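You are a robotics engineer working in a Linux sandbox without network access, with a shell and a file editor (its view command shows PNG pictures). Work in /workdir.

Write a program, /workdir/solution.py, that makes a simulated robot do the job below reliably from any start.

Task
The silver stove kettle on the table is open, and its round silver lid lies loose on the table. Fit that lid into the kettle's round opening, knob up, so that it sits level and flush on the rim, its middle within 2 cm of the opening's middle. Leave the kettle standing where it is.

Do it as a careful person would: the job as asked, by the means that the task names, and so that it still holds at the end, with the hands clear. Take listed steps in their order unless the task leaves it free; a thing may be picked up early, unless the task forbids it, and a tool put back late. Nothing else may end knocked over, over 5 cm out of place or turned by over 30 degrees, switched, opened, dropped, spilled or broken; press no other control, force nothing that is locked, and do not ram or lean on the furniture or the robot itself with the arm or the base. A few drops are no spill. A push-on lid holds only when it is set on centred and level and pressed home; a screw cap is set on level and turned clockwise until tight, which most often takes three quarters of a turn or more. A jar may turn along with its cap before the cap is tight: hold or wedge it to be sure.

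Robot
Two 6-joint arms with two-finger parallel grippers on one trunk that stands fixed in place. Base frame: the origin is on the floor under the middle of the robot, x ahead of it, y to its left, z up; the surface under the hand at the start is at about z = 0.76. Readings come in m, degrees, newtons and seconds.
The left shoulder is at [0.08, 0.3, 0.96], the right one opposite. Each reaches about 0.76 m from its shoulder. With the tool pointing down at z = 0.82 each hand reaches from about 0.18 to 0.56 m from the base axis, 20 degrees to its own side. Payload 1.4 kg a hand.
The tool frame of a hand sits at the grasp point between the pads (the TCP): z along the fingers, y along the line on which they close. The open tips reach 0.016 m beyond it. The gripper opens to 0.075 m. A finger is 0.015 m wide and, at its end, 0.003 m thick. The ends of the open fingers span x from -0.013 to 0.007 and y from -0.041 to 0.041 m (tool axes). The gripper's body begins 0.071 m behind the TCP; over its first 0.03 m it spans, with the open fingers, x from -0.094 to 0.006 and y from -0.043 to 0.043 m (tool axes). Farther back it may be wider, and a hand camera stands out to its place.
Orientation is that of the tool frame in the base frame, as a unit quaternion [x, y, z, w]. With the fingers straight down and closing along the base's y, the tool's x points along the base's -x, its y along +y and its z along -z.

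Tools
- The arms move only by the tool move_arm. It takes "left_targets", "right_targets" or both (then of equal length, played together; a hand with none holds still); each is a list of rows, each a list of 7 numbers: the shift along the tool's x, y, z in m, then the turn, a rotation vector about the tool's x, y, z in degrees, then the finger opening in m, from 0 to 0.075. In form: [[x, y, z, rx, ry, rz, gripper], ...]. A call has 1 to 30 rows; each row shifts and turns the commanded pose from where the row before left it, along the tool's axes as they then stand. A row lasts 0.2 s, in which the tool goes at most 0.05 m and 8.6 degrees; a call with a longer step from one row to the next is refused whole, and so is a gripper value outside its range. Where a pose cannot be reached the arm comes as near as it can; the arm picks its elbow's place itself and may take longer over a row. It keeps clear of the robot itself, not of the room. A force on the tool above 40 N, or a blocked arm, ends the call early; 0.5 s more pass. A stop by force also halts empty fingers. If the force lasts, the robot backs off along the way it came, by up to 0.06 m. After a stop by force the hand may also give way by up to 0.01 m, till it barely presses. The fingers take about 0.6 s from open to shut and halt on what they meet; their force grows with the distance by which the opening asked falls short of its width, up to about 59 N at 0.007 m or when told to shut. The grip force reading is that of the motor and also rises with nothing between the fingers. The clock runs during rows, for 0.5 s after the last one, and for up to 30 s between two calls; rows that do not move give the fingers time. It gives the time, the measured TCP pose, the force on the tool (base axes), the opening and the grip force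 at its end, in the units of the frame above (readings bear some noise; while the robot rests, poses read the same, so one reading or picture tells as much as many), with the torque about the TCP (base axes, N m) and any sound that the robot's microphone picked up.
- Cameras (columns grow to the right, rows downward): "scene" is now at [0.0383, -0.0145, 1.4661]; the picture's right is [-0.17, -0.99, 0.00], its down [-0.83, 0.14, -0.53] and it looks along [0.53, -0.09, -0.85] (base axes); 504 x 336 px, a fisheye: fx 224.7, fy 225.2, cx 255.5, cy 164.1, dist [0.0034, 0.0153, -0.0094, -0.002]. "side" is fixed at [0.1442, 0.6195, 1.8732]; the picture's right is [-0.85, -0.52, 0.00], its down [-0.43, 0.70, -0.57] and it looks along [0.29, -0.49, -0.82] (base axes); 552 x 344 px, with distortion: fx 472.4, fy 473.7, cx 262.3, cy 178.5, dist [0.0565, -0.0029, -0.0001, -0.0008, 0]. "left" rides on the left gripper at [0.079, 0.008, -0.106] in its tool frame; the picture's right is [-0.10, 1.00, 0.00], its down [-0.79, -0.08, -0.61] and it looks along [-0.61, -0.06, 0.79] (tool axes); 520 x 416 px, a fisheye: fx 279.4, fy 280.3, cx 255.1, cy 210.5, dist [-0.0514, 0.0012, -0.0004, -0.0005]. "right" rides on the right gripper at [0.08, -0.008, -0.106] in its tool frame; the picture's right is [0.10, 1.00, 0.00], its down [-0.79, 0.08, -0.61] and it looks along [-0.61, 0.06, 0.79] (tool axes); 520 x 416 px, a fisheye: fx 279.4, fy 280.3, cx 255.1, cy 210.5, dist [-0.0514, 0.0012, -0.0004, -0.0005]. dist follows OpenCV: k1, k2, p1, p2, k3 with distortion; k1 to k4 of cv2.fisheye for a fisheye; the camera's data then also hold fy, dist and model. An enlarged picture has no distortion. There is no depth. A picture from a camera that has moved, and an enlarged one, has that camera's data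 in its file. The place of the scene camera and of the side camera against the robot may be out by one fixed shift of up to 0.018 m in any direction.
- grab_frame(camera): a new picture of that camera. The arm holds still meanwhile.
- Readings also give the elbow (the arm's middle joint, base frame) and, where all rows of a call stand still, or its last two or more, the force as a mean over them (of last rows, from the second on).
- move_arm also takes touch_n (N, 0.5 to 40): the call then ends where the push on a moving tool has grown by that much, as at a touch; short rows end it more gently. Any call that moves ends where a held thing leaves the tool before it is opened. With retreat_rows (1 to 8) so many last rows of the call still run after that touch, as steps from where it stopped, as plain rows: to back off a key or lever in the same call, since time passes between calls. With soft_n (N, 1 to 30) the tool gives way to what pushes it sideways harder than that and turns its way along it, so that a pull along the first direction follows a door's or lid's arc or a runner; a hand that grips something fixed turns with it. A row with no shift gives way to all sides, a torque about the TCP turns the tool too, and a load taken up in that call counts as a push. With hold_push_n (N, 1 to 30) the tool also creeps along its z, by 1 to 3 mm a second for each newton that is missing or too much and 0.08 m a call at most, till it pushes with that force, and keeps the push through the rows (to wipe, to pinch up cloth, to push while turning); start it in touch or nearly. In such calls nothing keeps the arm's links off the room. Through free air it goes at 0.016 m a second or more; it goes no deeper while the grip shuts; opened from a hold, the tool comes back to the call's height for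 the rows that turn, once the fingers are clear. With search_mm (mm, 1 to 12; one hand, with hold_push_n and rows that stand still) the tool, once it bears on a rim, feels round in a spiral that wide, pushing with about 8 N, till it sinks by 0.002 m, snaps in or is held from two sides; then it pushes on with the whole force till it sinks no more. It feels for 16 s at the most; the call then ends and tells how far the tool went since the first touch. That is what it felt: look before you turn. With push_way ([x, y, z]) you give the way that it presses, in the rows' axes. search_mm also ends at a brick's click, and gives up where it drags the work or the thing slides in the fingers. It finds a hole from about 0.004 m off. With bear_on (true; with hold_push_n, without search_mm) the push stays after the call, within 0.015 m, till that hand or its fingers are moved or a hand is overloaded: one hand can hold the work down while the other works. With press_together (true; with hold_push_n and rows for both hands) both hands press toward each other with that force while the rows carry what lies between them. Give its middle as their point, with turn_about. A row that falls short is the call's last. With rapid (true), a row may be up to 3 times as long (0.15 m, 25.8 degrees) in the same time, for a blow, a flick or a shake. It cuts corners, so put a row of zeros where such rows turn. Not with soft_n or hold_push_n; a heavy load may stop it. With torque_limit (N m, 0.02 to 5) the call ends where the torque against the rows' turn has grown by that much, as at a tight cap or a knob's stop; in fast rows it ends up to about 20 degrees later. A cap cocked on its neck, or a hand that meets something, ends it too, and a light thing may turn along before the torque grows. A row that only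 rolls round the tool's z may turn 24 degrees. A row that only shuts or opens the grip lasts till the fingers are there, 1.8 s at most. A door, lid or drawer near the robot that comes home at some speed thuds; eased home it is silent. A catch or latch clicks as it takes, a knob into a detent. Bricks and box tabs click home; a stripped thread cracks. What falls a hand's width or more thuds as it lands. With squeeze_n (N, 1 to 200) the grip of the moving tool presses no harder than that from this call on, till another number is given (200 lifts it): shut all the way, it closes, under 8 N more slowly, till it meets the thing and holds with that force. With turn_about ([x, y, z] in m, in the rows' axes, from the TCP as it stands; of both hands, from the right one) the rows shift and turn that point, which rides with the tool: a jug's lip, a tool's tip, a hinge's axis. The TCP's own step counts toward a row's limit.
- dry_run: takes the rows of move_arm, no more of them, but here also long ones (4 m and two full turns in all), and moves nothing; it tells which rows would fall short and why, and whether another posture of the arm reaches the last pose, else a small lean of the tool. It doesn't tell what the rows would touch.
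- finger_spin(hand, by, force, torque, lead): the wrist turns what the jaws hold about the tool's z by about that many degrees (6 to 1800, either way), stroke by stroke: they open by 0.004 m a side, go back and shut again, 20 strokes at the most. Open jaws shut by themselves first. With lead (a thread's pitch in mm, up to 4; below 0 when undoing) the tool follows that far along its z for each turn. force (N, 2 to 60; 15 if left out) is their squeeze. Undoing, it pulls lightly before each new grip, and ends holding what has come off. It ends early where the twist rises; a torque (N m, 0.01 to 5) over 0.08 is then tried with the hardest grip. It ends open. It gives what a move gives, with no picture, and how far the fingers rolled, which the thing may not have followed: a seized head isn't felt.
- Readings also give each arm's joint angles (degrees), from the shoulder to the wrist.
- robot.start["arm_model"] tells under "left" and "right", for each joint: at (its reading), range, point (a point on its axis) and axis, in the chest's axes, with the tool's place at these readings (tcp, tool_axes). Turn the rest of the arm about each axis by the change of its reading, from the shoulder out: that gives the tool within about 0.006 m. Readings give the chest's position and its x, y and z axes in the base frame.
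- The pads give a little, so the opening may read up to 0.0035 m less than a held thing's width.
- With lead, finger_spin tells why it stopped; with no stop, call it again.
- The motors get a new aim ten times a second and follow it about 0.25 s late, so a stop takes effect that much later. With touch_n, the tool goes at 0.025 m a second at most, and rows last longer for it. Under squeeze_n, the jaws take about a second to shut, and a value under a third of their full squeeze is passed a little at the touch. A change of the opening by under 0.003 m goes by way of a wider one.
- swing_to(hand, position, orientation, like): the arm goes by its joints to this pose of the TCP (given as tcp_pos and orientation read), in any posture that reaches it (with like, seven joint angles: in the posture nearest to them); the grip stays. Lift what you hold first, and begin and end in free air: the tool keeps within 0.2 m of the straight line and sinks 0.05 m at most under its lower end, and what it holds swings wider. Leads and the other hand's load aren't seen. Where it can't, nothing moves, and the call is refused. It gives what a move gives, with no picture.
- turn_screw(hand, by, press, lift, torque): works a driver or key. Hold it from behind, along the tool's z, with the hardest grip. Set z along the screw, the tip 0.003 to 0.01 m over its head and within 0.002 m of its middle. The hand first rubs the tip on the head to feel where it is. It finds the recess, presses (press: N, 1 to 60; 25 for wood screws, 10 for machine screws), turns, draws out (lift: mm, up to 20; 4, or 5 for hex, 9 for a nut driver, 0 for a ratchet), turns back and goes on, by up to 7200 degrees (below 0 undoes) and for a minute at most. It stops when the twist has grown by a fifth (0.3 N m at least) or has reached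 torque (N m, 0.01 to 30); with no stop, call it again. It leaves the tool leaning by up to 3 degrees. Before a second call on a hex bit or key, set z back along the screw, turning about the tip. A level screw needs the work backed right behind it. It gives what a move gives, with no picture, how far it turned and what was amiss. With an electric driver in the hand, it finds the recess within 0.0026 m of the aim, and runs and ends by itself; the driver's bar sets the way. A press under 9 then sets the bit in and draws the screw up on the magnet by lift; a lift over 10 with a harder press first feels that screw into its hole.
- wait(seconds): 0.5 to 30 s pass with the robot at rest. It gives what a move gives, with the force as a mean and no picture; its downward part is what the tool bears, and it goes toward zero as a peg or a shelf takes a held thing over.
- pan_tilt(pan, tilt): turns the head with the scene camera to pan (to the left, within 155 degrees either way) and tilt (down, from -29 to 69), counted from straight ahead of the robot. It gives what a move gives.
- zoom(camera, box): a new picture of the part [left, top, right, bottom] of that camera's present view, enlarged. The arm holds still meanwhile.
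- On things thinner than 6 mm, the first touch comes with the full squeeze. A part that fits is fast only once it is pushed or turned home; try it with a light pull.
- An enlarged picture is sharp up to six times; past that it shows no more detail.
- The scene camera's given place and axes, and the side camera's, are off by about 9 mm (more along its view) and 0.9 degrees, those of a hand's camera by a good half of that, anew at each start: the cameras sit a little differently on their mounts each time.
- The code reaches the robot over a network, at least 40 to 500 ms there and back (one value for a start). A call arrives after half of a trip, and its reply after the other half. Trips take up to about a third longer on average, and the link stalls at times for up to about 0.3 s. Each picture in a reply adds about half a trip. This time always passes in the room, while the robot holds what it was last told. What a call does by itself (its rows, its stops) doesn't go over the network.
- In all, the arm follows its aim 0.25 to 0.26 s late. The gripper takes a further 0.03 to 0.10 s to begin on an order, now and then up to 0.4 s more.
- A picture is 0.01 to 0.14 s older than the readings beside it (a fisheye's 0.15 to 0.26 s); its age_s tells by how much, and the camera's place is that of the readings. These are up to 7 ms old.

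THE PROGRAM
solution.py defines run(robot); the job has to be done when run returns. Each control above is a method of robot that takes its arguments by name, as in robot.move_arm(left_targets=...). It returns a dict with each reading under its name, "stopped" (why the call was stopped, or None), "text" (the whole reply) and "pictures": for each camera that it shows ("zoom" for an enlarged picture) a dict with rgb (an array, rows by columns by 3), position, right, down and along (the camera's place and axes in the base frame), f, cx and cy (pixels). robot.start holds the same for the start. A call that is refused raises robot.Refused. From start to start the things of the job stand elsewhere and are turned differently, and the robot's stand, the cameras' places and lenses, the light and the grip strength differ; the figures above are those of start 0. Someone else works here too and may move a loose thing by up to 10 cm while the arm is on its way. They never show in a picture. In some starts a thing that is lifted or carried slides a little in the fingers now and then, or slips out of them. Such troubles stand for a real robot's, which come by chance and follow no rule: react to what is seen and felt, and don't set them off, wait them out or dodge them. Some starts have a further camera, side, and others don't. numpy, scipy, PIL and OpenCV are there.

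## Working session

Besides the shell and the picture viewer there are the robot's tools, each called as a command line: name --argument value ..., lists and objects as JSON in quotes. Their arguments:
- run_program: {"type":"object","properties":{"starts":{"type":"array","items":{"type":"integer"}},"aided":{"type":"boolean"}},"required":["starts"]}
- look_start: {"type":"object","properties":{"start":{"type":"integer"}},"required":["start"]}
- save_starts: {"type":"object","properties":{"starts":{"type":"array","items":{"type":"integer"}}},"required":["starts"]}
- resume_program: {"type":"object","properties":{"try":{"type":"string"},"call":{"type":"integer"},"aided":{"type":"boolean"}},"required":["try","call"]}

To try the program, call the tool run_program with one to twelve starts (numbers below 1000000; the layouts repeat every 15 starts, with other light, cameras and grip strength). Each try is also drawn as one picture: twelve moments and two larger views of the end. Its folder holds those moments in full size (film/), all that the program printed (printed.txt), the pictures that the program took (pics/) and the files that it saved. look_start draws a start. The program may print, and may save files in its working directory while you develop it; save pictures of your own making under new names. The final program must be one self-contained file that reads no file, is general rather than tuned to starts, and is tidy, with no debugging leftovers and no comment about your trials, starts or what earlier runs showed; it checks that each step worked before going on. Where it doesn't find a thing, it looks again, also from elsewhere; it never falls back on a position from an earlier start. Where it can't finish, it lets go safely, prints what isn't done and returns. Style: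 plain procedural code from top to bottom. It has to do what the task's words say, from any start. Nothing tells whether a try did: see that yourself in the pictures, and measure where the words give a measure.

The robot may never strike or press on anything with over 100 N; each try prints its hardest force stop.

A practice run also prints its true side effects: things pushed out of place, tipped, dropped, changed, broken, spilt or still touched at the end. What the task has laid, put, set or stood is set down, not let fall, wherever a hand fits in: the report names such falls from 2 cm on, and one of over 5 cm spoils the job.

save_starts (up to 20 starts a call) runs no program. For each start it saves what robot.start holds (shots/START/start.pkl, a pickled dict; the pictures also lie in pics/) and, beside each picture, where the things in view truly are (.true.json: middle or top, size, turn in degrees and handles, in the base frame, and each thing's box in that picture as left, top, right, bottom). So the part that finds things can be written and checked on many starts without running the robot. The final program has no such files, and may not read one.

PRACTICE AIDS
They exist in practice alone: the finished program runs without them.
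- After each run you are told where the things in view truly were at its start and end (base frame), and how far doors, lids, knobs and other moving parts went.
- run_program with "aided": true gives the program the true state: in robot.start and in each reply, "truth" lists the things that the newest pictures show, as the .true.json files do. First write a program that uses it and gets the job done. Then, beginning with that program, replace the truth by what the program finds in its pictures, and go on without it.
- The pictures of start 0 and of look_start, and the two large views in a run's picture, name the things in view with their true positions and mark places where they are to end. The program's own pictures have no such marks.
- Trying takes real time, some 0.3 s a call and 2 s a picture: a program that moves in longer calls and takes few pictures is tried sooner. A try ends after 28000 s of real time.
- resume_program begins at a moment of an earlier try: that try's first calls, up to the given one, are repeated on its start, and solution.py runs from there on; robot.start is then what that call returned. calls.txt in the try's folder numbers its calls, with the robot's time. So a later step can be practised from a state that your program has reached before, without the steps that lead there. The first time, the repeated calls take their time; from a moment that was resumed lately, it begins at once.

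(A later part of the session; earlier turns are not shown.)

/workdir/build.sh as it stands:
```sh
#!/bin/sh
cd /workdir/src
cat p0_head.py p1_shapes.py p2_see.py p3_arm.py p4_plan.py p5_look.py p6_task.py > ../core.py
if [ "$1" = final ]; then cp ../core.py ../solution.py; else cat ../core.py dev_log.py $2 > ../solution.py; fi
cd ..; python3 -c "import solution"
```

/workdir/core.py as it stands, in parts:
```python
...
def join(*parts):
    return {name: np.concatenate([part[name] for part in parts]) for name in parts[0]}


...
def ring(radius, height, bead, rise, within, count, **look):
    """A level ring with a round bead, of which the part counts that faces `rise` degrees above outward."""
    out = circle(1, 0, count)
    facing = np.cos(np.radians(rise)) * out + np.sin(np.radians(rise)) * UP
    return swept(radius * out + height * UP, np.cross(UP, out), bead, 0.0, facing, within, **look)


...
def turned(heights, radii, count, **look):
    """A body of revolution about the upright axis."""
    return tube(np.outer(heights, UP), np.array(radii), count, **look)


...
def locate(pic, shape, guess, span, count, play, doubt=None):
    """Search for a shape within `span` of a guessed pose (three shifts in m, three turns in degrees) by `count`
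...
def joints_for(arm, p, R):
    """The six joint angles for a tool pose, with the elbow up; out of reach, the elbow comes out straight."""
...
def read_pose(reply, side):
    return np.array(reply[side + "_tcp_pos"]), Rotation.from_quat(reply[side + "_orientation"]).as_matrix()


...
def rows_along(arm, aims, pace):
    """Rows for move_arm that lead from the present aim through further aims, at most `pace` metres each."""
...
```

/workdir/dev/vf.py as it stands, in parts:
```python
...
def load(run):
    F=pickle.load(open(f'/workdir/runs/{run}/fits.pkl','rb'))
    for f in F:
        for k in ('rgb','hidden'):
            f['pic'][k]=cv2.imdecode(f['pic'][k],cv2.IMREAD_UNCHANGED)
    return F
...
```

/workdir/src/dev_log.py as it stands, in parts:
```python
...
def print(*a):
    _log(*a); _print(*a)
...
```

```bash
cd /workdir; cat src/p6_task.py; cat src/dev_log.py src/x7.py src/x8.py src/x9.py
```

```text
# ---------------------------------------------------------------- the steps of the job

def back_out(robot, arm):
    """Leave a narrow place by the way that the hand came in."""
    while arm.way_out:
        drive(robot, arm, [arm.way_out.pop()], pace=0.015)


def withdraw(robot, scene, arm):
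    """Bring an arm to rest, clear of the things and of the head's view."""
    back_out(robot, arm)
    if scene.kettle is not None and np.abs(true_joints(arm) - rest_joints(arm)).max() > 0.1:
        travel(robot, scene, arm, rest_joints(arm))


def choose_arm(scene):
    """The arm with the best way to the seat among those that reach the lid."""
    options = []
    for arm in scene.arms.values():
        merit = max(plan_entry(scene, arm).merit, -50)
        if scene.lid is not None:
            room = plan_pick(scene, arm, scene.lid)[0]
            merit -= 100 if room < 0 else np.exp(-room / 3) + 0.2 * abs(scene.lid[0][1] - arm.base[1])
        options.append((merit, arm))
    return max(options, key=lambda option: option[0])[1]


def close_on_knob(robot, arm, lid):
    """Grip the knob. The pads draw it to their middle and set it square to themselves."""
    lid, opening = compose(inverse(tool_pose(arm)), lid), arm.grip
    set_grip(robot, arm, SHUT)
    if not 0.017 < arm.width < 0.027:
        set_grip(robot, arm, opening)
        raise Setback("the fingers missed the knob")
    axis = unit(lid[1][:, 2] * [1, 0, 1])
    arm.lid = knob_of(lid) * [1, 0, 1] - KNOB_HEIGHT * axis, np.c_[np.cross(ACROSS, axis), ACROSS, axis]


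def checked_pick(scene, arm, like):
    room, stance = plan_pick(scene, arm, scene.lid, like)
    if room < 0:
        raise Setback(f"the {arm.side} arm has no way to the lid")
    return stance


def take_lid(robot, scene, arm):
    """Close in on the knob in three stages, with a look at each, and lift the lid."""
    set_grip(robot, arm, OPEN)
    stage, stance = 0, None
    for _ in range(14):
        if stage == 0:
            stance = checked_pick(scene, arm, stance)
        postures = pick_postures(arm, scene.lid, stance)
        if stage == 0:
            travel(robot, scene, arm, postures[0])
        else:
            arm.way_out = postures[:1]
            settle(robot, arm, postures[stage], within=0.004 if stage == 1 else 0.0015)
        moved = see_lid_on_table(robot, scene, arm, near=stage > 0)
        miss = placed(inverse(tool_pose(arm)), knob_of(scene.lid)) - GRASP
        room = pick_room(arm, scene.lid, stance, surroundings(scene, arm, lid=False))
        if moved > (0.045, 0.012, 0.008)[stage] or room < -2:
            back_out(robot, arm)
            stage = 0
        elif stage < 2:
            stage += 1
        elif np.abs(miss * [1, 0.6, 1]).max() < 0.0025:
            if scene.home is None:
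                scene.home = standing(scene.lid)[0]
            close_on_knob(robot, arm, scene.lid)
            scene.lid, (p, R) = None, tool_pose(arm)
            drive(robot, arm, [joints_for(arm, p + 0.035 * UP, R)], pace=0.008)
            arm.way_out = []
            return
    raise Setback("the fingers do not get round the knob")


def turn_over(robot, scene, arm):
    """Pinch an overturned lid by its edge, roll it upright, set it down and slide the lower finger out."""
    set_grip(robot, arm, OPEN)
    stance = None
    for _ in range(4):
        stance = checked_pick(scene, arm, stance)
        travel(robot, scene, arm, pick_postures(arm, scene.lid, stance)[0])
        if see_lid_on_table(robot, scene, arm, near=False) < 0.012:
            break
    look, short, pinch, *rolling, down, away = pick_postures(arm, scene.lid, stance)
    arm.way_out = [look, short]
    drive(robot, arm, [short], pace=0.015)
    settle(robot, arm, pinch, within=0.003)
    try:
        set_grip(robot, arm, SHUT, HARD_SQUEEZE)
        if not 0.005 < arm.width < 0.022:
            raise Setback("the fingers missed the lid's edge")
        arm.way_out = []
        drive(robot, arm, rolling, pace=0.02)
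        arm.way_out = [rolling[-1], away]
        drive(robot, arm, [down], pace=0.008, touching=True)
    finally:
        set_grip(robot, arm, OPEN)
    back_out(robot, arm)


def is_well_held(arm, play):
    """Whether the lid sits in the fingers so that it can pass under the handle and hinge down."""
    pitch = np.degrees(np.arctan2(-arm.lid[1][2, 2], -arm.lid[1][0, 2]))
    return -10 < pitch - PICK_PITCH < 6 and np.abs(knob_of(arm.lid) - GRASP).max() < play


def lid_slope(arm, stance):
    """The held lid's tilt in degrees for a stance of the hand, and the level way to its high side."""
    axis = tool_axes(*stance) @ arm.lid[1][:, 2]
    return angle_between(axis, UP), -unit(axis * [1, 1, 0])


def swing(stem, tilt, uphill):
    """Where the knob of a tilted lid is, from the low point of its flange `stem` metres under the knob."""
    c, s = np.cos(np.radians(tilt)), np.sin(np.radians(tilt))
    return (FLANGE_RADIUS * c - stem * s) * uphill + (FLANGE_RADIUS * s + stem * c) * UP


def bear_toward(robot, arm, stance, places):
    """Lead the held knob slowly through places that the lid's support may keep it from reaching."""
    drive(robot, arm, [knob_at(arm, p, *stance) for p in places], pace=0.003, touching=True)


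def let_go(robot, arm, opening):
    """Take the push off the hand, and open it."""
    arm.lid = None
    send(robot, arm, rows_along(arm, [arm.q], 0.005)[0], arm.q)
    set_grip(robot, arm, opening, LIGHT_SQUEEZE)


def put_down(robot, scene, arm):
    """Set the held lid on a free spot of the table: its low side first, then the rest in a light grip."""
    place, stance = plan_spot(scene, arm)
    postures = pick_postures(arm, (place, np.eye(3)), stance)
    travel(robot, scene, arm, postures[0])
    arm.way_out = postures[:1]
    tilt, uphill = lid_slope(arm, stance)
    arc = np.array([place - FLANGE_RADIUS * uphill + swing(KNOB_HEIGHT, t, uphill) for t in np.linspace(tilt, 0, 6)])
    settle(robot, arm, knob_at(arm, arc[0] + 0.012 * UP, *stance), within=0.003)
    bear_toward(robot, arm, stance, arc[:1] - 0.004 * UP)
    set_grip(robot, arm, SHUT, LIGHT_SQUEEZE)
    bear_toward(robot, arm, stance, arc - 0.008 * UP)
    arm.way_out = postures[:2]
    let_go(robot, arm, OPEN)
    back_out(robot, arm)


def check_hold(robot, scene, arm, play=0.007):
    """Make sure that the lid sits well in the fingers. If it does not, set it down to be taken up anew."""
    if not (see_lid_in_hand(robot, arm) and is_well_held(arm, play)):
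        back_out(robot, arm)
        put_down(robot, scene, arm)
        raise Setback("the lid did not sit well in the fingers")


def checked_entry(scene, arm, near=None):
    entry = plan_entry(scene, arm, near)
    if entry.room < 0:
        raise Setback(f"the {arm.side} arm has no way in under the handle")
    return entry


def approach_kettle(robot, scene, arm):
    """Go before the kettle and measure it from there, twice. Gives the way in under the handle."""
    shape = HANDLE if arm.lid is None else OPEN_KETTLE
    entry = checked_entry(scene, arm)
    travel(robot, scene, arm, entry.look)
    if arm.lid is not None:
        check_hold(robot, scene, arm)
    see_kettle(robot, scene, arm, shape, ["wide"])
    entry = checked_entry(scene, arm, entry.heading)
    settle(robot, arm, entry.look, within=0.004)
    see_kettle(robot, scene, arm, shape)
    return checked_entry(scene, arm, entry.heading)


def duck_in(robot, arm, entry):
    """Go down from the look at the kettle to just before its handle."""
    arm.way_out = [entry.look]
    drive(robot, arm, [entry.duck], pace=0.012)
    arm.way_out.append(entry.duck)
    settle(robot, arm, entry.before, within=0.003)
    arm.way_out.append(entry.before)


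def hinged_knob(scene, tilt, uphill):
    """Where the knob is when the lid's low side rests on the rim, with its flange against the rim."""
    hinge = placed(scene.kettle, RIM_HEIGHT * UP) - (RIM_RADIUS + 0.003) * uphill
    return hinge + swing(KNOB_HEIGHT - FLANGE_HEIGHT, tilt, uphill)


def hover(robot, scene, arm, entry, gap, within):
    """Hold the lid `gap` above the place where its low side is to land, and check that by the camera."""
    for attempt in range(6):
        goal = hinged_knob(scene, *lid_slope(arm, entry.stance)) + gap * UP
        settle(robot, arm, knob_at(arm, goal, *entry.stance), within=0.7 * within, pace=0.006)
        see_kettle(robot, scene, arm, HANDLE)
        miss = held_knob(arm) - hinged_knob(scene, *lid_slope(arm, entry.stance)) - gap * UP
        if np.linalg.norm(miss * [1, 1, 0.4]) < within + 0.0003 * attempt:
            return
    raise Setback("the lid does not line up with the opening")


def carry_in(robot, scene, arm, entry):
    """Bring the tilted lid in under the handle, until its low side is just over the rim."""
    duck_in(robot, arm, entry)
    see_kettle(robot, scene, arm, HANDLE)
    hover(robot, scene, arm, entry, 0.014, 0.004)
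    arm.way_out.append(true_joints(arm))
    check_hold(robot, scene, arm)
    hover(robot, scene, arm, entry, 0.006, 0.0015)


def hinge_down(robot, scene, arm, entry):
    """Set the lid's low side on the rim and ease the knob down its arc, pressing no harder than it takes.
    The knob's height tells how far the lid has turned. Toward the end the flange is drawn against the near
    rim, so that its far side clears."""
    tilt, uphill = lid_slope(arm, entry.stance)
    bear_toward(robot, arm, entry.stance, [hinged_knob(scene, tilt, uphill) - 0.002 * UP])
    set_grip(robot, arm, SHUT, LIGHT_SQUEEZE)
    tilts, press, least = np.arange(0, tilt + 1), 0.003, tilt
    heights = [hinged_knob(scene, t, uphill)[2] for t in tilts]
    while tilt > 4.5 and press < 0.014:
        draw = np.interp(tilt, [10, 23], [0.003, -0.001])
        bear_toward(robot, arm, entry.stance, [hinged_knob(scene, tilt - 3, uphill) - draw * uphill - press * UP])
        if not match_kettle(robot, scene, arm, HANDLE, "narrow"):
            match_kettle(robot, scene, arm, HANDLE, "near")
        tilt = np.interp(held_knob(arm)[2], heights, tilts)
        press, least = press + 0.002 * (tilt > least - 1), min(tilt, least)


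def way_to_knob(arm, entry, knob):
    """Postures that lead the fingers in under the handle to the knob of a lid on the kettle."""
    return [knob_at(arm, knob - back * ahead(entry.heading) + up * UP, *entry.stance)
            for back, up in ((0.04, 0.01), (0.02, 0.004), (0, 0))]


def seat_lid(robot, scene, arm, entry):
    """Hinge the lid down into the opening, let go of it and back out."""
    try:
        hinge_down(robot, scene, arm, entry)
    finally:
        if arm.lid is not None:
            arm.way_out[3:] = way_to_knob(arm, entry, held_knob(arm) + 0.002 * UP)[:2]
            let_go(robot, arm, LOOSE)
    back_out(robot, arm)


def take_lid_off(robot, scene, arm, entry, lid):
    """Take hold of a lid that lies askew on the kettle, given in the kettle's axes, and bring it out."""
    set_grip(robot, arm, LOOSE)
    duck_in(robot, arm, entry)
    for stage, within in enumerate((0.003, 0.0015, 0.0015)):
        see_kettle(robot, scene, arm, HANDLE)
        way = way_to_knob(arm, entry, knob_of(compose(scene.kettle, lid)) - 0.002 * ahead(entry.heading))
        arm.way_out[3:] = way[:stage]
        settle(robot, arm, way[stage], within, pace=0.006)
    close_on_knob(robot, arm, compose(scene.kettle, lid))
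    knob, arm.way_out[3:] = held_knob(arm), []
    for back, up in ((0.001, 0.009), (0.007, 0.016), (0.02, 0.025)):
        place = knob - back * ahead(entry.heading) + up * UP
        settle(robot, arm, knob_at(arm, place, *entry.stance), within=0.003, pace=0.004)
    back_out(robot, arm)


def is_flush(lid):
    """Whether a lid, given in the kettle's axes, lies level in the opening with its edge on the rim."""
    seat = placed(lid, FLANGE_HEIGHT * UP)
    return np.hypot(*seat[:2]) < 0.006 and seat[2] < RIM_HEIGHT + 0.0028 and angle_between(lid[1][:, 2], UP) < 7


def fit_lid(robot, scene):
    """Do the job from whatever state things are in. A lid that has been taken up once, and is now neither
    in a hand nor on the table, is looked for on the kettle."""
    for arm in scene.arms.values():
        withdraw(robot, scene, arm)
    holder = next((arm for arm in scene.arms.values() if arm.lid is not None), None)
    survey(robot, scene, lid_wanted=holder is None)
    if scene.lid is None and scene.home is None:
        raise Setback("the lid is not found on the table")
    arm = holder or choose_arm(scene)
    if not arm.calibrated:
        calibrate_camera(robot, arm)

    if holder is None and scene.lid is not None:
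        if is_overturned(scene.lid):
            turn_over(robot, scene, arm)
            raise Setback("the lid lay upside down")
        take_lid(robot, scene, arm)
    if arm.lid is not None:
        check_hold(robot, scene, arm, play=0.005)
        if plan_entry(scene, arm).room < 0:
            put_down(robot, scene, arm)
            raise Setback(f"the {arm.side} arm cannot bring the lid in under the handle")

    entry = approach_kettle(robot, scene, arm)
    if arm.lid is not None:
        carry_in(robot, scene, arm, entry)
        seat_lid(robot, scene, arm, entry)

    lid = see_lid_on_kettle(robot, scene, arm)
    if not is_flush(lid):
        take_lid_off(robot, scene, arm, entry, lid)
        put_down(robot, scene, arm)
        raise Setback("the lid did not lie flush")


def stand_down(robot, scene):
    """Set down a lid that is still held, and bring both arms to rest."""
    for arm in scene.arms.values():
        back_out(robot, arm)
        if arm.lid is not None:
            put_down(robot, scene, arm)
        withdraw(robot, scene, arm)


def persist(step, robot, scene, tries):
    """Try a step until it works. Gives None if it did, else the last trouble."""
    for _ in range(tries):
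        try:
            step(robot, scene)
            return None
        except (Setback, robot.Refused) as setback:
            trouble = str(setback)
            print(f"Setback: {trouble}.")
    return trouble


def run(robot):
    arms = {side: new_arm(robot.start, side) for side in ("left", "right")}
    scene = SimpleNamespace(arms=arms, kettle=None, lid=None, home=None, others=[], wall=None)
    trouble = persist(fit_lid, robot, scene, tries=12)
    if persist(stand_down, robot, scene, tries=3):
        print("Not done: the arms are not back at rest.")
    print(f"Not done: the lid is not fitted, as {trouble}." if trouble else "Done: the lid sits flush on the kettle.")


# ---- development logging (not part of the final program)
import pickle as _pk, traceback as _tb
_S = dict(truth={}, t=0, fits=[], log=[], n=0, reply=None)
np.set_printoptions(linewidth=200, suppress=True, precision=1)
def _log(*a):
    _S["log"].append("%5.1f " % _S["t"] + " ".join(str(x) for x in a))
class _Proxy:
    def __init__(s, r): s._r = r; s.start = r.start; s.Refused = r.Refused
    def __getattr__(s, k):
        def f(**kw):
            r = getattr(s._r, k)(**kw); _S["n"] += 1
            _S["t"] = r.get("time", _S["t"])
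            for t in r.get("truth") or []: _S["truth"][t["name"]] = t
            if k == "move_arm": _S["reply"] = r
            if r.get("stopped") or "sound" in r["text"] or "reach" in r["text"]: _log("!!", k, r.get("stopped"), [l for l in r["text"].split("\n") if "sound" in l or "reach" in l])
            return r
        return f
def _rel(scene):
    T = _S["truth"]
    if "stove kettle" not in T or "stove kettle lid" not in T: return None
    return np.array(T["stove kettle lid"]["handles"][0]) - np.r_[T["stove kettle"]["handles"][0][:2], TABLE]
def _name(shape):
    return ([k for k, v in globals().items() if v is shape and k.isupper()] + ["fingers"])[0]
_locate = locate
def locate(pic, shape, guess, span, count, play, doubt=None):
    pose, s = _locate(pic, shape, guess, span, count, play, doubt)
    _log("   fit#%d call %d" % (len(_S["fits"]), _S["n"]), _name(shape), "%.2f" % s, 1000 * (pose[0] - guess[0]), np.degrees(turn_vector(pose[1] @ guess[1].T)))
    _S["fits"].append(dict(pic={k: (cv2.imencode(".png", v)[1] if k in ("rgb", "hidden") else v) for k, v in pic.items()}, shape=_name(shape), guess=guess, span=span, count=count, play=play, doubt=doubt, pose=pose, support=s, truth=dict(_S["truth"])))
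    return pose, s
def _wrap(name, after=None):
    fn = globals()[name]
    def g(*a, **k):
        if after is None:
            _log(name, "call", _S["n"]); _S.setdefault("states", {})[_S["n"]] = (name, _pk.dumps(a[1:]))
        r = fn(*a, **k)
        if after: after(r, *a, **k)
        return r
    globals()[name] = g
def _frame(arm):
    z = tool_pose(arm)[1][:, 2]; f = unit(z * [1, 1, 0]); return np.array([f, np.cross(UP, f), UP])
def _lidnow(arm):
    r = _rel(0)
    if arm.lid is None or r is None or np.hypot(*r[:2]) > 0.05 or "scene" not in _S: return []
    b = placed(tool_pose(arm), knob_of(arm.lid)) - (placed(_S["scene"].kettle, RIM_HEIGHT * UP) - RIM_HEIGHT * UP)
    return ["believed", 1000 * _frame(arm) @ b, "true", 1000 * _frame(arm) @ r, "tilt", _S["truth"]["stove kettle lid"]["tilt"], "w", arm.width]
def _after_kettle(r, robot, scene, arm, *a, **k):
    _S["scene"] = scene; F = _frame(arm); o = ["offset", np.degrees(arm.offset)]
    if arm.lid is not None:
        b = placed(tool_pose(arm), knob_of(arm.lid)) - (placed(scene.kettle, RIM_HEIGHT * UP) - RIM_HEIGHT * UP); o += ["knob believed", 1000 * F @ b]
        if _rel(scene) is not None: o += ["true-believed", 1000 * F @ (_rel(scene) - b), "tilt", _S["truth"]["stove kettle lid"]["tilt"], "/ %.0f" % angle_between((tool_pose(arm)[1] @ arm.lid[1])[:, 2], UP)]
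    _log(" kettle:", *o)
_wrap("match_kettle", _after_kettle)
_wrap("see_lid_in_hand", lambda r, robot, arm: _log(" in hand: knob", 1000 * knob_of(arm.lid), "pitch %.1f roll %.1f" % (np.degrees(np.arctan2(-arm.lid[1][2, 2], -arm.lid[1][0, 2])), np.degrees(arm.lid[1][1, 2])), "w", arm.width))
_wrap("see_lid_on_table", lambda r, robot, scene, arm, near: _log(" on table: moved %.0f" % (1000 * r), "knob in tool", 1000 * placed(inverse(tool_pose(arm)), knob_of(scene.lid)), "offset", np.degrees(arm.offset), _S["truth"].get("stove kettle lid", {}).get("handles")))
_wrap("drive", lambda r, robot, arm, w, *a, **k: _log("   drive", arm.side[0], len(w), "miss", 1000 * _frame(arm) @ (tool_pose(arm)[0] - pose_for(arm, w[-1])[0]), "F", _S["reply"][arm.side + "_force"], *_lidnow(arm)))
_wrap("plan_entry", lambda e, scene, arm, *a: _log(" entry", arm.side, "h %.0f p %d room %.1f merit %.2f" % (*e.stance, e.room, e.merit)))
_wrap("plan_pick", lambda r, scene, arm, lid, *a: is_overturned(lid) and _log(" pick", arm.side, "room %.1f" % r[0], r[1], "lid", 1000 * lid[0], "downhill %.0f" % np.degrees(np.arctan2(-lid[1][1, 2], -lid[1][0, 2]))))
_wrap("set_grip", lambda r, robot, arm, *a: _log(" grip", a, arm.width, _S["reply"][arm.side + "_grip_force"], None if _rel(0) is None else (1000 * _frame(arm) @ _rel(0), _S["truth"]["stove kettle lid"]["tilt"])))
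_wrap("see_lid_on_kettle", lambda r, robot, scene, arm, *a, **k: _log(" on kettle: seat", 1000 * (placed(r, FLANGE_HEIGHT * UP) - RIM_HEIGHT * UP), "tilt %.1f" % angle_between(r[1][:, 2], UP), "flush", is_flush(r), "knob seen", 1000 * scene.kettle[1] @ knob_of(r), "true", None if _rel(0) is None else (1000 * _rel(0), _S["truth"]["stove kettle lid"]["tilt"])))
for _n in ("fit_lid", "survey", "take_lid", "turn_over", "approach_kettle", "carry_in", "seat_lid", "hinge_down", "let_go", "take_lid_off", "put_down"): _wrap(_n)
_run, _print = run, print
def print(*a):
    _log(*a); _print(*a)
def run(robot):
    try: _run(_Proxy(robot))
    except Exception: print(_tb.format_exc()[-700:])
    open("log.txt", "w").write("\n".join(_S["log"]) + "\n"); _pk.dump(_S["fits"], open("fits.pkl", "wb")); _pk.dump(_S.get("states"), open("states.pkl", "wb"))
_well, _hover, _persist = is_well_held, hover, persist
_ans = [False, True, False, True, True, False]
def is_well_held(arm):
    return _well(arm) and (_ans.pop(0) if _ans else True)
def hover(robot, scene, arm, entry, gap, within):
    _hover(robot, scene, arm, entry, gap, within)
    if gap < 0.01: raise Setback("forced")
def persist(step, robot, scene, tries):
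    return _persist(step, robot, scene, min(tries, 5))
_set_grip = set_grip
def set_grip(robot, arm, *a):
    _set_grip(robot, arm, *a)
    lens = robot.grab_frame(camera="scene")["pictures"]["scene"]
    lens = dict(lens, name="scene", pose=camera_pose(lens))
    pic = zoom_on(robot, lens, grown(tool_pose(arm)[0][None], 0.1))
    own = robot.grab_frame(camera=arm.side)["pictures"][arm.side]
    _S["k"] = _S.get("k", 0) + 1
    cv2.imwrite("g%02d_s.png" % _S["k"], pic["rgb"][..., ::-1]); cv2.imwrite("g%02d_h.png" % _S["k"], own["rgb"][..., ::-1])
def resume(robot, scene, *rest):
    robot.start = dict(robot.start, pictures={"scene": 1})
    trouble = persist(fit_lid, robot, scene, tries=2)
    persist(stand_down, robot, scene, tries=3)
    print(trouble)
_check_hold = check_hold
def check_hold(robot, scene, arm, play=0.007):
    if "tipped" in _S:
        if _S.get("short"): 
            put_down(robot, scene, arm); raise KeyboardInterrupt
        return _check_hold(robot, scene, arm, play)
    _S["tipped"] = 1
    rng = np.random.default_rng(int(1e6 * abs(held_knob(arm)[0])))
    best = None
    for _ in range(1500):
        p = scene.home + rng.uniform(0, 0.5) * (scene.kettle[0] - scene.home) + [0.02, 0, 0.125]
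        p[0] = max(p[0], 0.44)
        h, r = rng.uniform(-90, 90), rng.choice([-1, 1]) * 135
        q = np.array([knob_at(arm, p + 0.05 * UP, h, 10, 0), knob_at(arm, p + 0.05 * UP, h, 5, r / 2), knob_at(arm, p + 0.05 * UP, h, -5, r), knob_at(arm, p, h, -5, r)])
        m = min(slack(arm, q), 400 * clearance(arm, q, surroundings(scene, arm), table=True).min(), 400 * (np.linalg.norm((p - scene.kettle[0])[:2]) - 0.18))
        if best is None or m > best[0]: best = m, q
        if m > 2: break
    travel(robot, scene, arm, best[1][0])
    drive(robot, arm, best[1][1:], pace=0.02)
    arm.lid = None
    set_grip(robot, arm, OPEN)
    arm.way_out = [best[1][0], best[1][2]]
    raise Setback("tipped on purpose %.1f" % best[0])
_persist = persist
def persist(step, robot, scene, tries):
    return _persist(step, robot, scene, min(tries, 5))
```

```bash
cd /workdir; cat dev/c20.py; cat dev/vf.py; cat dev/mkresume.py; cat dev/brief.sh; ls runs | tail -30
```

```text
import sys,time
sys.path.insert(0,'/workdir/dev')
from vf import *
U=C.join(C.ring(0.0478,0.0084,0.0012,30,63,72),C.ring(0.0432,0,0,0,90,72))
F=load('049_start51')
imgs=[]
for i,f in enumerate(F[:45]):
    if f['shape']=='SMALL_LID' and i>6:
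        pic=f['pic']; mid=f['guess'][0]
        g=(mid+0.035*C.UP, C.turn(np.radians(215)*C.ACROSS))
        t=time.time()
        pose,s=C.locate(pic,U,g,[0.28,0.45,0,0,0,180],60000,0.005,[1,1,0.005,1,1,360])
        n=-pose[1][:,2]
        print(i,'%.2f'%s,pose[0]*1000,'az %.0f tilt %.1f'%(np.degrees(np.arctan2(n[1],n[0])),C.angle_between(n,C.UP)),'%.1fs'%(time.time()-t))
        im=draw(pic,U,pose,4)
        u,v=(4*C.project(pic,pose[0])).astype(int)
        imgs.append(im[max(v-160,0):v+160,max(u-160,0):u+160])
sheet(imgs,4,'/workdir/v/f.png')
import sys, pickle, numpy as np, cv2
sys.path.insert(0,'/workdir')
import core as C
np.set_printoptions(linewidth=200, suppress=True, precision=1)
def load(run):
    F=pickle.load(open(f'/workdir/runs/{run}/fits.pkl','rb'))
    for f in F:
        for k in ('rgb','hidden'):
            f['pic'][k]=cv2.imdecode(f['pic'][k],cv2.IMREAD_UNCHANGED)
    return F
def shape_of(f): return getattr(C,f['shape']) if f['shape']!='fingers' else C.finger_shape(0.075)
def draw(pic, shape, pose, scale=1.5, img=None, col=(0,255,0), gain=True):
    if img is None:
        img=pic['rgb'][...,::-1].astype(np.float32)
        if gain: img=255*(img/255)**0.75
        img[pic['hidden']>0]=img[pic['hidden']>0]*[1,0.85,1]
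        img=cv2.resize(img.astype(np.uint8),None,fx=scale,fy=scale,interpolation=cv2.INTER_CUBIC)
    if shape is not None:
        _,_,px,way,w=C.outline(pic,shape,*pose)
        for p in px[w>0]:
            cv2.circle(img,tuple(np.rint(((p+0.5)*scale-0.5)*4).astype(int).tolist()),4,col,-1,cv2.LINE_AA,2)
    return img
def sheet(imgs,cols,path):
    h=max(i.shape[0] for i in imgs); w=max(i.shape[1] for i in imgs)
    rows=-(-len(imgs)//cols); S=np.zeros((rows*h,cols*w,3),np.uint8)
    for k,i in enumerate(imgs): S[k//cols*h:k//cols*h+i.shape[0],k%cols*w:k%cols*w+i.shape[1]]=i
    cv2.imwrite(path,S)
if __name__=='__main__':
    imgs=[]; cache={}
    for a in sys.argv[3:]:
        run,ids=a.split(':')
        F=cache.setdefault(run,load(run))
        for i in ids.split(','):
            f=F[int(i)]; im=draw(f['pic'],shape_of(f),f['pose'],float(sys.argv[2]))
            cv2.putText(im,f"{run}#{i} {f['support']:.2f}",(5,15),0,0.5,(0,0,255),1); imgs.append(im)
    sheet(imgs,int(sys.argv[1]),'/workdir/v/f.png')
"""mkresume.py extra.py try:call ... : solution.py that resumes with the pickled state of that call; extra.py defines resume(robot,*state)"""
import sys, pickle, zlib, base64, subprocess, numpy as np
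sys.path.insert(0,'/workdir')
subprocess.run(['/workdir/build.sh'])
import core as C
states=[]
for a in sys.argv[2:]:
    run,call=a.split(':')
    S=pickle.load(open(f'/workdir/runs/{run}/states.pkl','rb'))
    if not call.isdigit(): call=[k for k,v in S.items() if v[0]==call][-1]
    name,blob=S[int(call)]; args=pickle.loads(blob); scene=args[0]
    for arm in scene.arms.values(): arm.lens=dict(arm.lens,rgb=np.zeros_like(arm.lens['rgb']))
    key=np.r_[[C.pose_for(arm,arm.q)[0] for arm in scene.arms.values()]].ravel()
    states.append((key,args)); print(run,call,name)
blob=base64.b64encode(zlib.compress(pickle.dumps(states),9)).decode()
open('/workdir/solution.py','a').write('\n'+open(sys.argv[1]).read()+f'''
def _run(robot):
    import zlib, base64
    st = _pk.loads(zlib.decompress(base64.b64decode("{blob}")))
    key = np.r_[robot.start["left_tcp_pos"], robot.start["right_tcp_pos"]]
    args = min(st, key=lambda s: np.linalg.norm(s[0] - key))[1]
    _S["scene"] = args[0]
    resume(robot, *args)
''')
#!/bin/sh
grep -v "fit#\|entry \|  drive " $1/log.txt | sed 's/offset \[[^]]*\]//' | cut -c1-200
049_start47
049_start48
049_start49
049_start50
049_start51
049_start52
049_start53
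049_start54
049_start55
050_start51
051_start51
052_start51
053_start0
053_start1
053_start11
053_start2
053_start3
053_start4
053_start5
053_start6
053_start7
053_start9
054_start0
054_start1
054_start11
054_start2
054_start4
054_start5
054_start6
054_start7
```

```bash
cd /workdir; grep -n "LID_FROM_BELOW\|Setback" runs/054_start0/log.txt runs/054_start4/log.txt runs/054_start5/log.txt | cut -c1-170 | head -50; python3 dev/vf.py 1 2 054_start0:16,17; nproc
```

```text
runs/054_start0/log.txt:44: 76.2 Setback: tipped on purpose 1.6.
runs/054_start0/log.txt:56: 96.1    fit#17 call 44 LID_FROM_BELOW 0.45 [269.9 288.3   0.1] [-0.   0.2  2.2]
runs/054_start0/log.txt:57: 96.1    fit#18 call 45 LID_FROM_BELOW 0.39 [-5.6  9.7 -0.5] [-0.   0.6 -0.6]
runs/054_start0/log.txt:64:107.9    fit#25 call 49 LID_FROM_BELOW 0.55 [ 265.3 -164.8   -0.3] [ 0.   1.1 -0.4]
runs/054_start0/log.txt:65:107.9    fit#26 call 50 LID_FROM_BELOW 0.69 [ 1.1  2.9 -0.4] [-0.   4.1  0.5]
runs/054_start0/log.txt:73:120.8 Setback: the left arm has no way to the lid.
runs/054_start0/log.txt:82:122.5    fit#33 call 55 LID_FROM_BELOW 0.44 [270.8  96.7   0.2] [ 0.   0.2 -6.5]
runs/054_start0/log.txt:83:122.5    fit#34 call 56 LID_FROM_BELOW 0.34 [-2.7  3.7 -1. ] [-0.   0.4 10.7]
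runs/054_start0/log.txt:90:133.9    fit#41 call 60 LID_FROM_BELOW 0.52 [ 265.9 -162.1   -0.3] [ 0.   1.  -1.2]
runs/054_start0/log.txt:91:133.9    fit#42 call 61 LID_FROM_BELOW 0.69 [ 1.3  2.4 -0.5] [-0.   4.2  1.4]
runs/054_start0/log.txt:99:146.7 Setback: the left arm has no way to the lid.
runs/054_start0/log.txt:108:148.4    fit#49 call 66 LID_FROM_BELOW 0.46 [270.5  88.6   0.2] [ 0.   0.2 -5.9]
runs/054_start0/log.txt:109:148.4    fit#50 call 67 LID_FROM_BELOW 0.46 [-4.   1.7 -3. ] [-0.1  2.5  7.2]
runs/054_start0/log.txt:116:159.7    fit#57 call 71 LID_FROM_BELOW 0.55 [ 265.9 -147.8   -0.4] [-0.   1.2  0.3]
runs/054_start0/log.txt:117:159.7    fit#58 call 72 LID_FROM_BELOW 0.69 [ 1.  -3.7 -0.7] [-0.   4.1 -0.1]
runs/054_start0/log.txt:125:172.6 Setback: the left arm has no way to the lid.
runs/054_start0/log.txt:134:174.3    fit#65 call 77 LID_FROM_BELOW 0.49 [266.1  35.9  -0.3] [ 0.   0.9 -0.2]
runs/054_start0/log.txt:135:174.3    fit#66 call 78 LID_FROM_BELOW 0.70 [ 0.6  2.5 -0.2] [-0.   4.8  0.7]
runs/054_start0/log.txt:143:187.1 Setback: the left arm has no way to the lid.
runs/054_start4/log.txt:35: 62.3 Setback: tipped on purpose -13.4.
runs/054_start4/log.txt:47: 80.7    fit#16 call 35 LID_FROM_BELOW 0.61 [-47.8 -66.9   0.9] [  0.6   0.6 142.2]
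runs/054_start4/log.txt:48: 80.7    fit#17 call 36 LID_FROM_BELOW 0.63 [ 0.3 -0.  -1.1] [-0.  -0.   1.3]
runs/054_start4/log.txt:57: 99.8    fit#18 call 39 LID_FROM_BELOW 0.64 [7.3 2.4 0.8] [1.  0.7 5.4]
runs/054_start4/log.txt:69:130.2 Setback: the lid lay upside down.
runs/054_start5/log.txt:43: 72.6 Setback: tipped on purpose 2.7.
runs/054_start5/log.txt:56: 93.4    fit#18 call 44 LID_FROM_BELOW 0.58 [-124.7 -251.4    0.7] [  -0.2    0.7 -157.3]
runs/054_start5/log.txt:57: 93.4    fit#19 call 45 LID_FROM_BELOW 0.61 [ 0.7 -0.9 -1.2] [-0.1  0.2  1.1]
runs/054_start5/log.txt:65:107.2 Setback: the left arm has no way to the lid.
runs/054_start5/log.txt:75:108.7    fit#27 call 51 LID_FROM_BELOW 0.59 [-124.6 -251.4    0.8] [  -0.2    0.2 -157.1]
runs/054_start5/log.txt:76:108.7    fit#28 call 52 LID_FROM_BELOW 0.60 [ 0.6 -0.9 -0.9] [-0.1  0.2  1.4]
runs/054_start5/log.txt:84:122.4 Setback: the left arm has no way to the lid.
runs/054_start5/log.txt:94:123.9    fit#36 call 58 LID_FROM_BELOW 0.58 [-124.6 -251.5    0.8] [   0.1    0.4 -157.2]
runs/054_start5/log.txt:95:123.9    fit#37 call 59 LID_FROM_BELOW 0.60 [ 0.6 -0.9 -0.9] [-0.1  0.3  1.4]
runs/054_start5/log.txt:103:137.6 Setback: the left arm has no way to the lid.
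runs/054_start5/log.txt:113:139.1    fit#45 call 65 LID_FROM_BELOW 0.58 [-124.7 -251.4    0.8] [   0.8   -0.5 -156.4]
runs/054_start5/log.txt:114:139.1    fit#46 call 66 LID_FROM_BELOW 0.62 [-0.1 -0.5  0.7] [-0.1  0.1  1.4]
runs/054_start5/log.txt:122:152.7 Setback: the left arm has no way to the lid.
2
```

View /workdir/v/f.png

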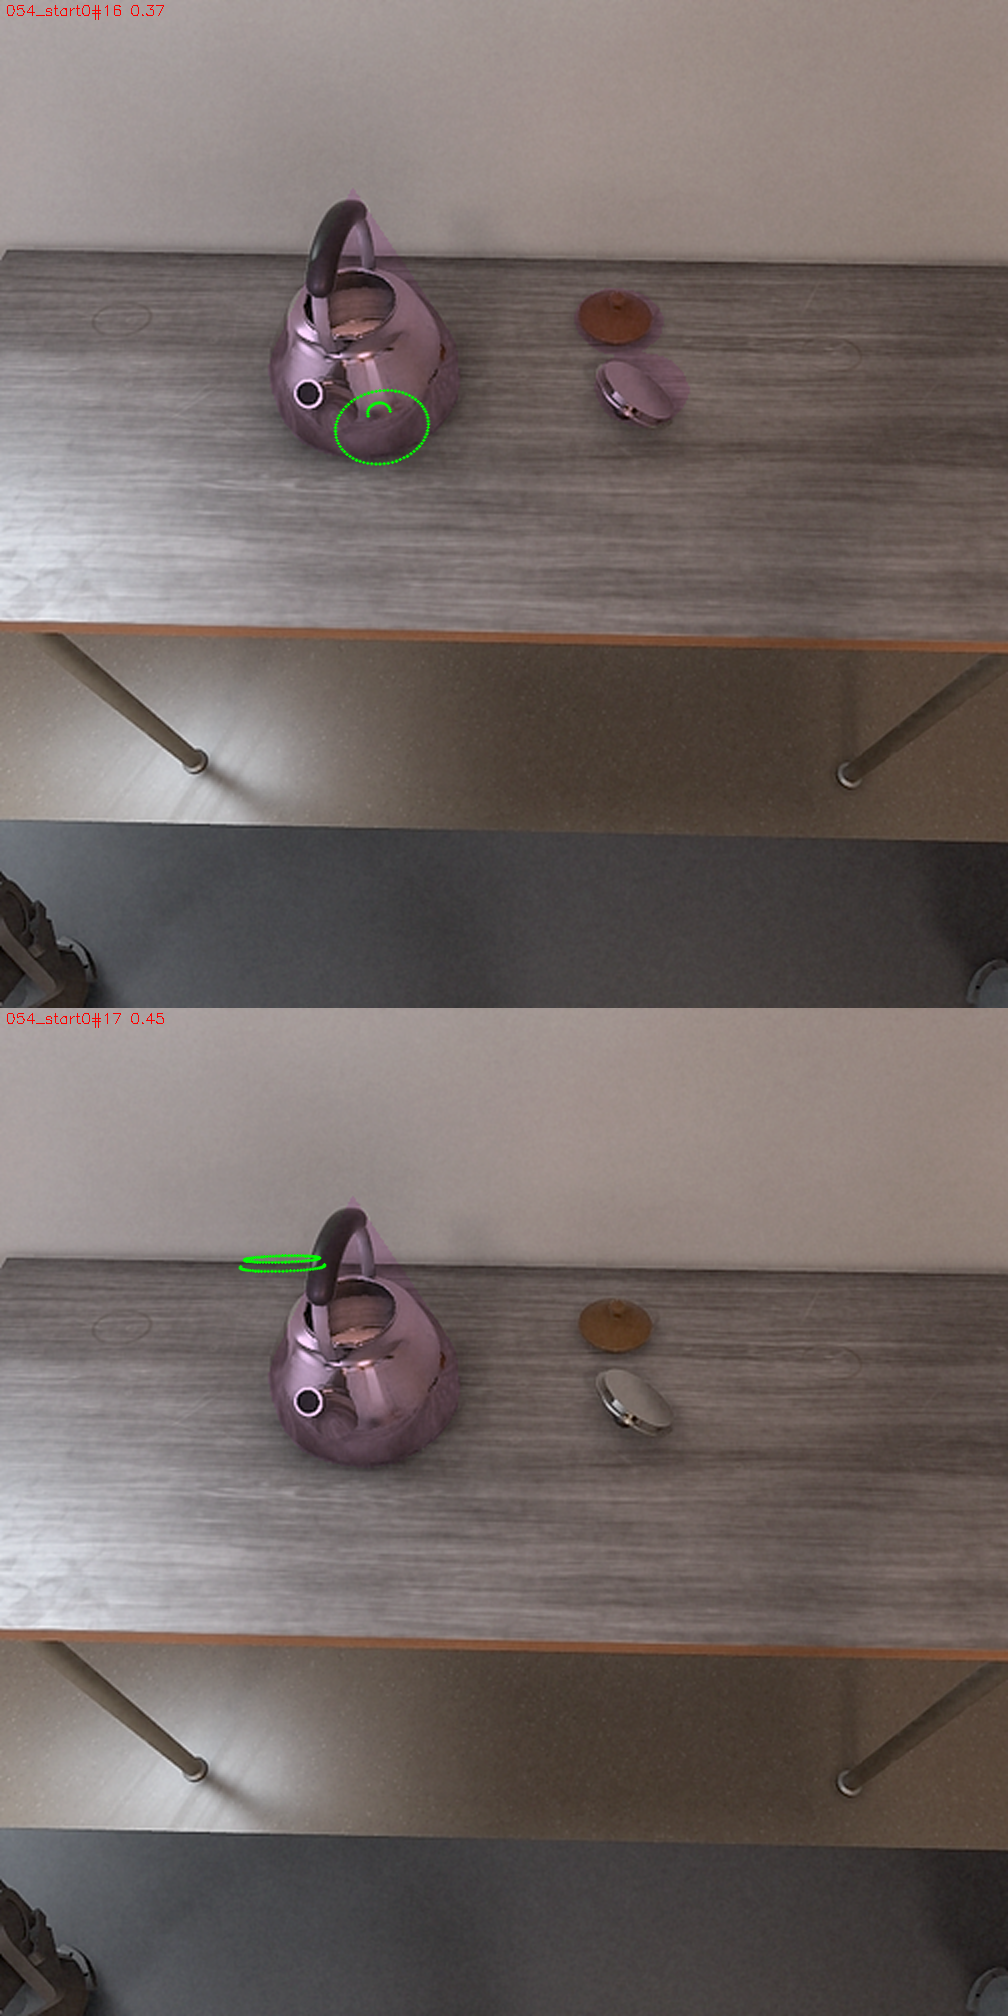

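```bash
cd /workdir; cat > dev/c22.py <<'E'
import sys,time,glob,os
sys.path.insert(0,'/workdir/dev')
from vf import *
def shape(we):
    parts=[C.ring(0.0478,0.0084,0.0012,30,63,72),C.ring(0.0432,0,0,0,90,72)]
    if we: parts.append(C.turned([0.0,0.0055,0.0065,0.0095],[0.0432,0.0432,0.049,0.049],2,weight=0))
    return C.join(*parts)
base=[C.ring(0.0478,0.0084,0.0012,30,63,72),C.ring(0.0432,0,0,0,90,72)]
V={'old':C.join(*base),
   'ends':C.join(*base,C.turned([0.0078,0.009],[0.049,0.049],5,weight=3),C.turned([0.0,0.004],[0.0432,0.0432],4,weight=3)),
   'ends2':C.join(*base,C.turned([0.0078,0.009],[0.049,0.049],5,weight=5),C.turned([0.0,0.004],[0.0432,0.0432],4,weight=5))}
pos={'054_start0':[17,25,33,57,65],'054_start4':[16],'054_start5':[18,36]}
cl={'054_start0':[18,26,34,50,58,66],'054_start4':[17,18],'054_start5':[19,37]}
if __name__=='__main__':
  for run in pos:
    F=load(run)
    for i in pos[run]:
        f=F[i]; t=f['truth'].get('stove kettle lid',{}).get('middle')
        o=[]
        for k,S in V.items():
            pose,s=C.locate(f['pic'],S,f['guess'],f['span'],f['count'],f['play'],f['doubt'])
            o.append('%s %.2f %s'%(k,s,np.rint(pose[0][:2]*1000)))
        print(run,i,'wide',t,' | '.join(o),flush=True)
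    for i in cl[run]:
        f=F[i]; o=[]
        for k,S in V.items():
            pose,s=C.locate(f['pic'],S,f['guess'],f['span'],f['count'],f['play'],f['doubt'])
            o.append('%s %.2f %s'%(k,s,np.rint(pose[0][:2]*1000)))
        print(run,i,'close',' | '.join(o),flush=True)
E
python3 dev/c22.py; sh dev/brief.sh runs/054_start7 | tail -30 | cut -c1-260; cat dev/c21.py
```

```text
054_start0 17 wide None old 0.45 [810. 318.] | ends 0.61 [ 606. -101.] | ends2 0.62 [ 606. -101.]
054_start0 25 wide None old 0.55 [805.  65.] | ends 0.35 [402. 675.] | ends2 0.39 [395. 670.]
054_start0 33 wide None old 0.44 [811. 127.] | ends 0.62 [ 607. -101.] | ends2 0.63 [ 607. -101.]
054_start0 57 wide None old 0.55 [806.  82.] | ends 0.34 [402. 679.] | ends2 0.34 [424. 636.]
054_start0 65 wide None old 0.49 [806.  66.] | ends 0.62 [ 606. -101.] | ends2 0.63 [ 606. -101.]
054_start0 18 close old 0.39 [804. 328.] | ends 0.32 [802. 327.] | ends2 0.30 [802. 327.]
054_start0 26 close old 0.69 [806.  68.] | ends 0.50 [806.  65.] | ends2 0.45 [807.  56.]
054_start0 34 close old 0.34 [808. 130.] | ends 0.24 [807. 135.] | ends2 0.20 [812. 126.]
054_start0 50 close old 0.46 [806. 120.] | ends 0.23 [808. 113.] | ends2 0.21 [810. 129.]
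054_start0 58 close old 0.69 [807.  79.] | ends 0.53 [807.  68.] | ends2 0.47 [805.  62.]
054_start0 66 close old 0.70 [807.  68.] | ends 0.26 [808.  64.] | ends2 0.21 [807.  73.]
054_start4 16 wide None old 0.61 [492. -37.] | ends 0.57 [495. -38.] | ends2 0.55 [494. -38.]
054_start4 17 close old 0.63 [492. -37.] | ends 0.68 [495. -38.] | ends2 0.70 [492. -37.]
054_start4 18 close old 0.64 [500. -35.] | ends 0.63 [501. -34.] | ends2 0.74 [500. -35.]
054_start5 18 wide None old 0.58 [ 415. -221.] | ends 0.47 [ 415. -221.] | ends2 0.48 [ 412. -214.]
054_start5 36 wide None old 0.58 [ 415. -221.] | ends 0.47 [ 415. -221.] | ends2 0.44 [ 412. -214.]
054_start5 19 close old 0.61 [ 416. -222.] | ends 0.69 [ 415. -221.] | ends2 0.71 [ 415. -221.]
054_start5 37 close old 0.60 [ 416. -222.] | ends 0.70 [ 415. -221.] | ends2 0.71 [ 415. -221.]
  0.0 fit_lid call 0
 17.8 survey call 6
 19.6 take_lid call 12
 32.0  grip (0.055,) 0.0549 0.0 (array([ -96.6, -210.9,   33. ]), 0)
 39.8  on table: moved 21 knob in tool [44.8 14.6 97.3]  [[0.462, 0.064, 0.793]]
 43.7  on table: moved 3 knob in tool [-0.1  0.8 37.3]  [[0.462, 0.064, 0.793]]
 46.9  on table: moved 1 knob in tool [-0.2  1.1  4.5]  [[0.462, 0.064, 0.793]]
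 51.6  grip (0.0,) 0.0222 21.6 (array([-164.5, -163.6,   33. ]), 0)
 69.6 !! move_arm None ['left hand out of reach, approached as far as the arm can: row 1 (row 1: joint 4, 6 at its end (1 is at the shoulder); short by 0.0 m and 6.0 degrees)']
 69.6 Setback: the left arm stopped short (out of reach).
 69.6 fit_lid call 24
 71.9 !! move_arm None ['left hand out of reach, approached as far as the arm can: row 1 (row 1: joint 4, 6 at its end (1 is at the shoulder); short by 0.026 m and 1.0 degrees)']
 71.9 Setback: the left arm stopped short (out of reach).
 71.9 fit_lid call 25
 74.2 !! move_arm None ['left hand out of reach, approached as far as the arm can: row 1 (row 1: joint 4, 6 at its end (1 is at the shoulder); short by 0.008 m and 1.0 degrees)']
 74.2 Setback: the left arm stopped short (out of reach).
 74.2 fit_lid call 26
 76.6 !! move_arm None ['left hand out of reach, approached as far as the arm can: row 1 (row 1: joint 4, 6 at its end (1 is at the shoulder); short by 0.008 m and 1.0 degrees)']
 76.6 Setback: the left arm stopped short (out of reach).
 76.6 fit_lid call 27
 78.9 !! move_arm None ['left hand out of reach, approached as far as the arm can: row 1 (row 1: joint 4, 6 at its end (1 is at the shoulder); short by 0.008 m and 1.0 degrees)']
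 78.9 Setback: the left arm stopped short (out of reach).
 81.2 !! move_arm None ['left hand out of reach, approached as far as the arm can: row 1 (row 1: joint 4, 6 at its end (1 is at the shoulder); short by 0.008 m and 1.0 degrees)']
 81.2 Setback: the left arm stopped short (out of reach).
 83.5 !! move_arm None ['left hand out of reach, approached as far as the arm can: row 1 (row 1: joint 4, 6 at its end (1 is at the shoulder); short by 0.008 m and 1.0 degrees)']
 83.5 Setback: the left arm stopped short (out of reach).
 85.8 !! move_arm None ['left hand out of reach, approached as far as the arm can: row 1 (row 1: joint 4, 6 at its end (1 is at the shoulder); short by 0.008 m and 1.0 degrees)']
 85.8 Setback: the left arm stopped short (out of reach).
 85.8 Not done: the arms are not back at rest.
 85.8 Not done: the lid is not fitted, as the left arm stopped short (out of reach).
import sys,glob,os,pickle,json,numpy as np,time
sys.path.insert(0,'/workdir'); import core as C
from types import SimpleNamespace
from multiprocessing import Pool
np.set_printoptions(precision=1,suppress=True,linewidth=200)
def scene_of(k):
    st=pickle.load(open(f'/workdir/shots/{k}/start.pkl','rb')); T={}
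    for f in glob.glob(f'/workdir/shots/{k}/pics/*.true.json'):
        T.update({t['name']:t for t in json.load(open(f))['things']})
    arms={s:C.new_arm(st,s) for s in('left','right')}
    for a in arms.values(): a.q=C.rest_joints(a)-a.offset
    K=T['stove kettle']; kettle=np.r_[K['handles'][0][:2],C.TABLE],C.turn(np.radians(K['yaw'])*C.UP)
    lid=np.r_[T['stove kettle lid']['centre'][:2],C.TABLE],np.eye(3)
    others=[np.r_[T['teapot lid']['centre'][:2],C.TABLE]] if 'teapot lid' in T else []
    return SimpleNamespace(arms=arms,kettle=kettle,lid=lid,home=lid[0],others=others,wall=max([kettle[0][0]+.11,lid[0][0]+.07]+[o[0]+.05 for o in others]))
def job(k):
    scene=scene_of(k); rng=np.random.default_rng(k)
    while True:
        p=scene.home+rng.uniform(0,0.8)*(scene.kettle[0]-scene.home)+np.r_[rng.normal(0,0.05,2),0]-[0.03,0,0]
        if np.linalg.norm(p-scene.kettle[0])>0.16 and p[0]>0.38: break
    row=[]
    for az in range(-180,180,30):
        lid=C.compose((p,C.turn(np.radians(az)*C.UP)),C.OVERTURNED)
        r=[C.plan_pick(scene,a,lid) for a in scene.arms.values()]
        i=int(r[1][0]>r[0][0]); row.append('%5.1f%s'%(r[i][0],'LR'[i]))
    return '%2d %s k%s '%(k,(100*p[:2]).round(),(100*scene.kettle[0][:2]).round())+' '.join(row)
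if __name__=='__main__':
    t=time.time()
    with Pool(2) as P: print('\n'.join(P.map(job,range(15))))
    print(time.time()-t)
```

```bash
cd /workdir; python3 - <<'E'
import sys,pickle,numpy as np
sys.path.insert(0,'.')
import core as C
np.set_printoptions(precision=2,suppress=True,linewidth=200)
S=pickle.load(open('runs/054_start7/states.pkl','rb'))
for k,(n,b) in S.items():
    if k>=24:
        a=pickle.loads(b)[0].arms['left']
        print(k,n,'q',np.degrees(a.q),'aim',np.degrees(a.aim),[np.degrees(w) for w in a.way_out])
print(np.degrees(a.low),np.degrees(a.high))
E
sed -n 22,28p runs/054_start7/calls.txt | cut -c1-400; grep -l "out of reach" runs/*/log.txt
```

```text
24 fit_lid q [ -45.91   58.18  113.45 -258.21   39.55 -115.83] aim [ -45.91   58.18  113.45 -258.21   39.55 -115.83] []
25 fit_lid q [ -45.93   58.14  113.39 -257.98   39.71 -115.88] aim [ -45.93   58.14  113.39 -257.98   39.71 -115.88] []
26 fit_lid q [ -45.93   58.14  113.39 -257.98   39.71 -115.88] aim [ -45.93   58.14  113.39 -257.98   39.71 -115.88] []
27 fit_lid q [ -45.93   58.14  113.39 -257.98   39.71 -115.88] aim [ -45.93   58.14  113.39 -257.98   39.71 -115.88] []
[-173.    -88.    -11.76 -254.24  -88.   -118.01] [148.   118.   161.24 -78.24  88.   117.99]
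22 60.7 s move_arm
23 67.5 s move_arm
24 69.6 s move_arm
25 71.9 s move_arm
26 74.2 s move_arm
27 76.6 s move_arm
28 78.9 s move_arm
runs/017_start3/log.txt
runs/054_start1/log.txt
runs/054_start2/log.txt
runs/054_start7/log.txt
```

```bash
cd /workdir; cat > src/x10.py <<'E'
def resume(robot, scene, *rest):
    arm = scene.arms["left"]
    r = robot.start
    print(r["left_joint angles"], r["left_force"], r["left_tcp_pos"], np.degrees(arm.q))
    lens = robot.grab_frame(camera="scene")["pictures"]["scene"]
    cv2.imwrite("g.png", lens["rgb"][..., ::-1])
    goal = np.clip(arm.q, arm.low + 0.02, arm.high - 0.02)
    rows, path = rows_along(arm, [goal], 0.025)
    print(np.array(rows).round(4).tolist())
    r = robot.move_arm(left_targets=rows)
    print(r["text"])
    print(np.degrees(joints_for(arm, *read_pose(r, "left"))))
E
python3 dev/mkresume.py src/x10.py 054_start7:25
```

```text
054_start7 25 fit_lid
```

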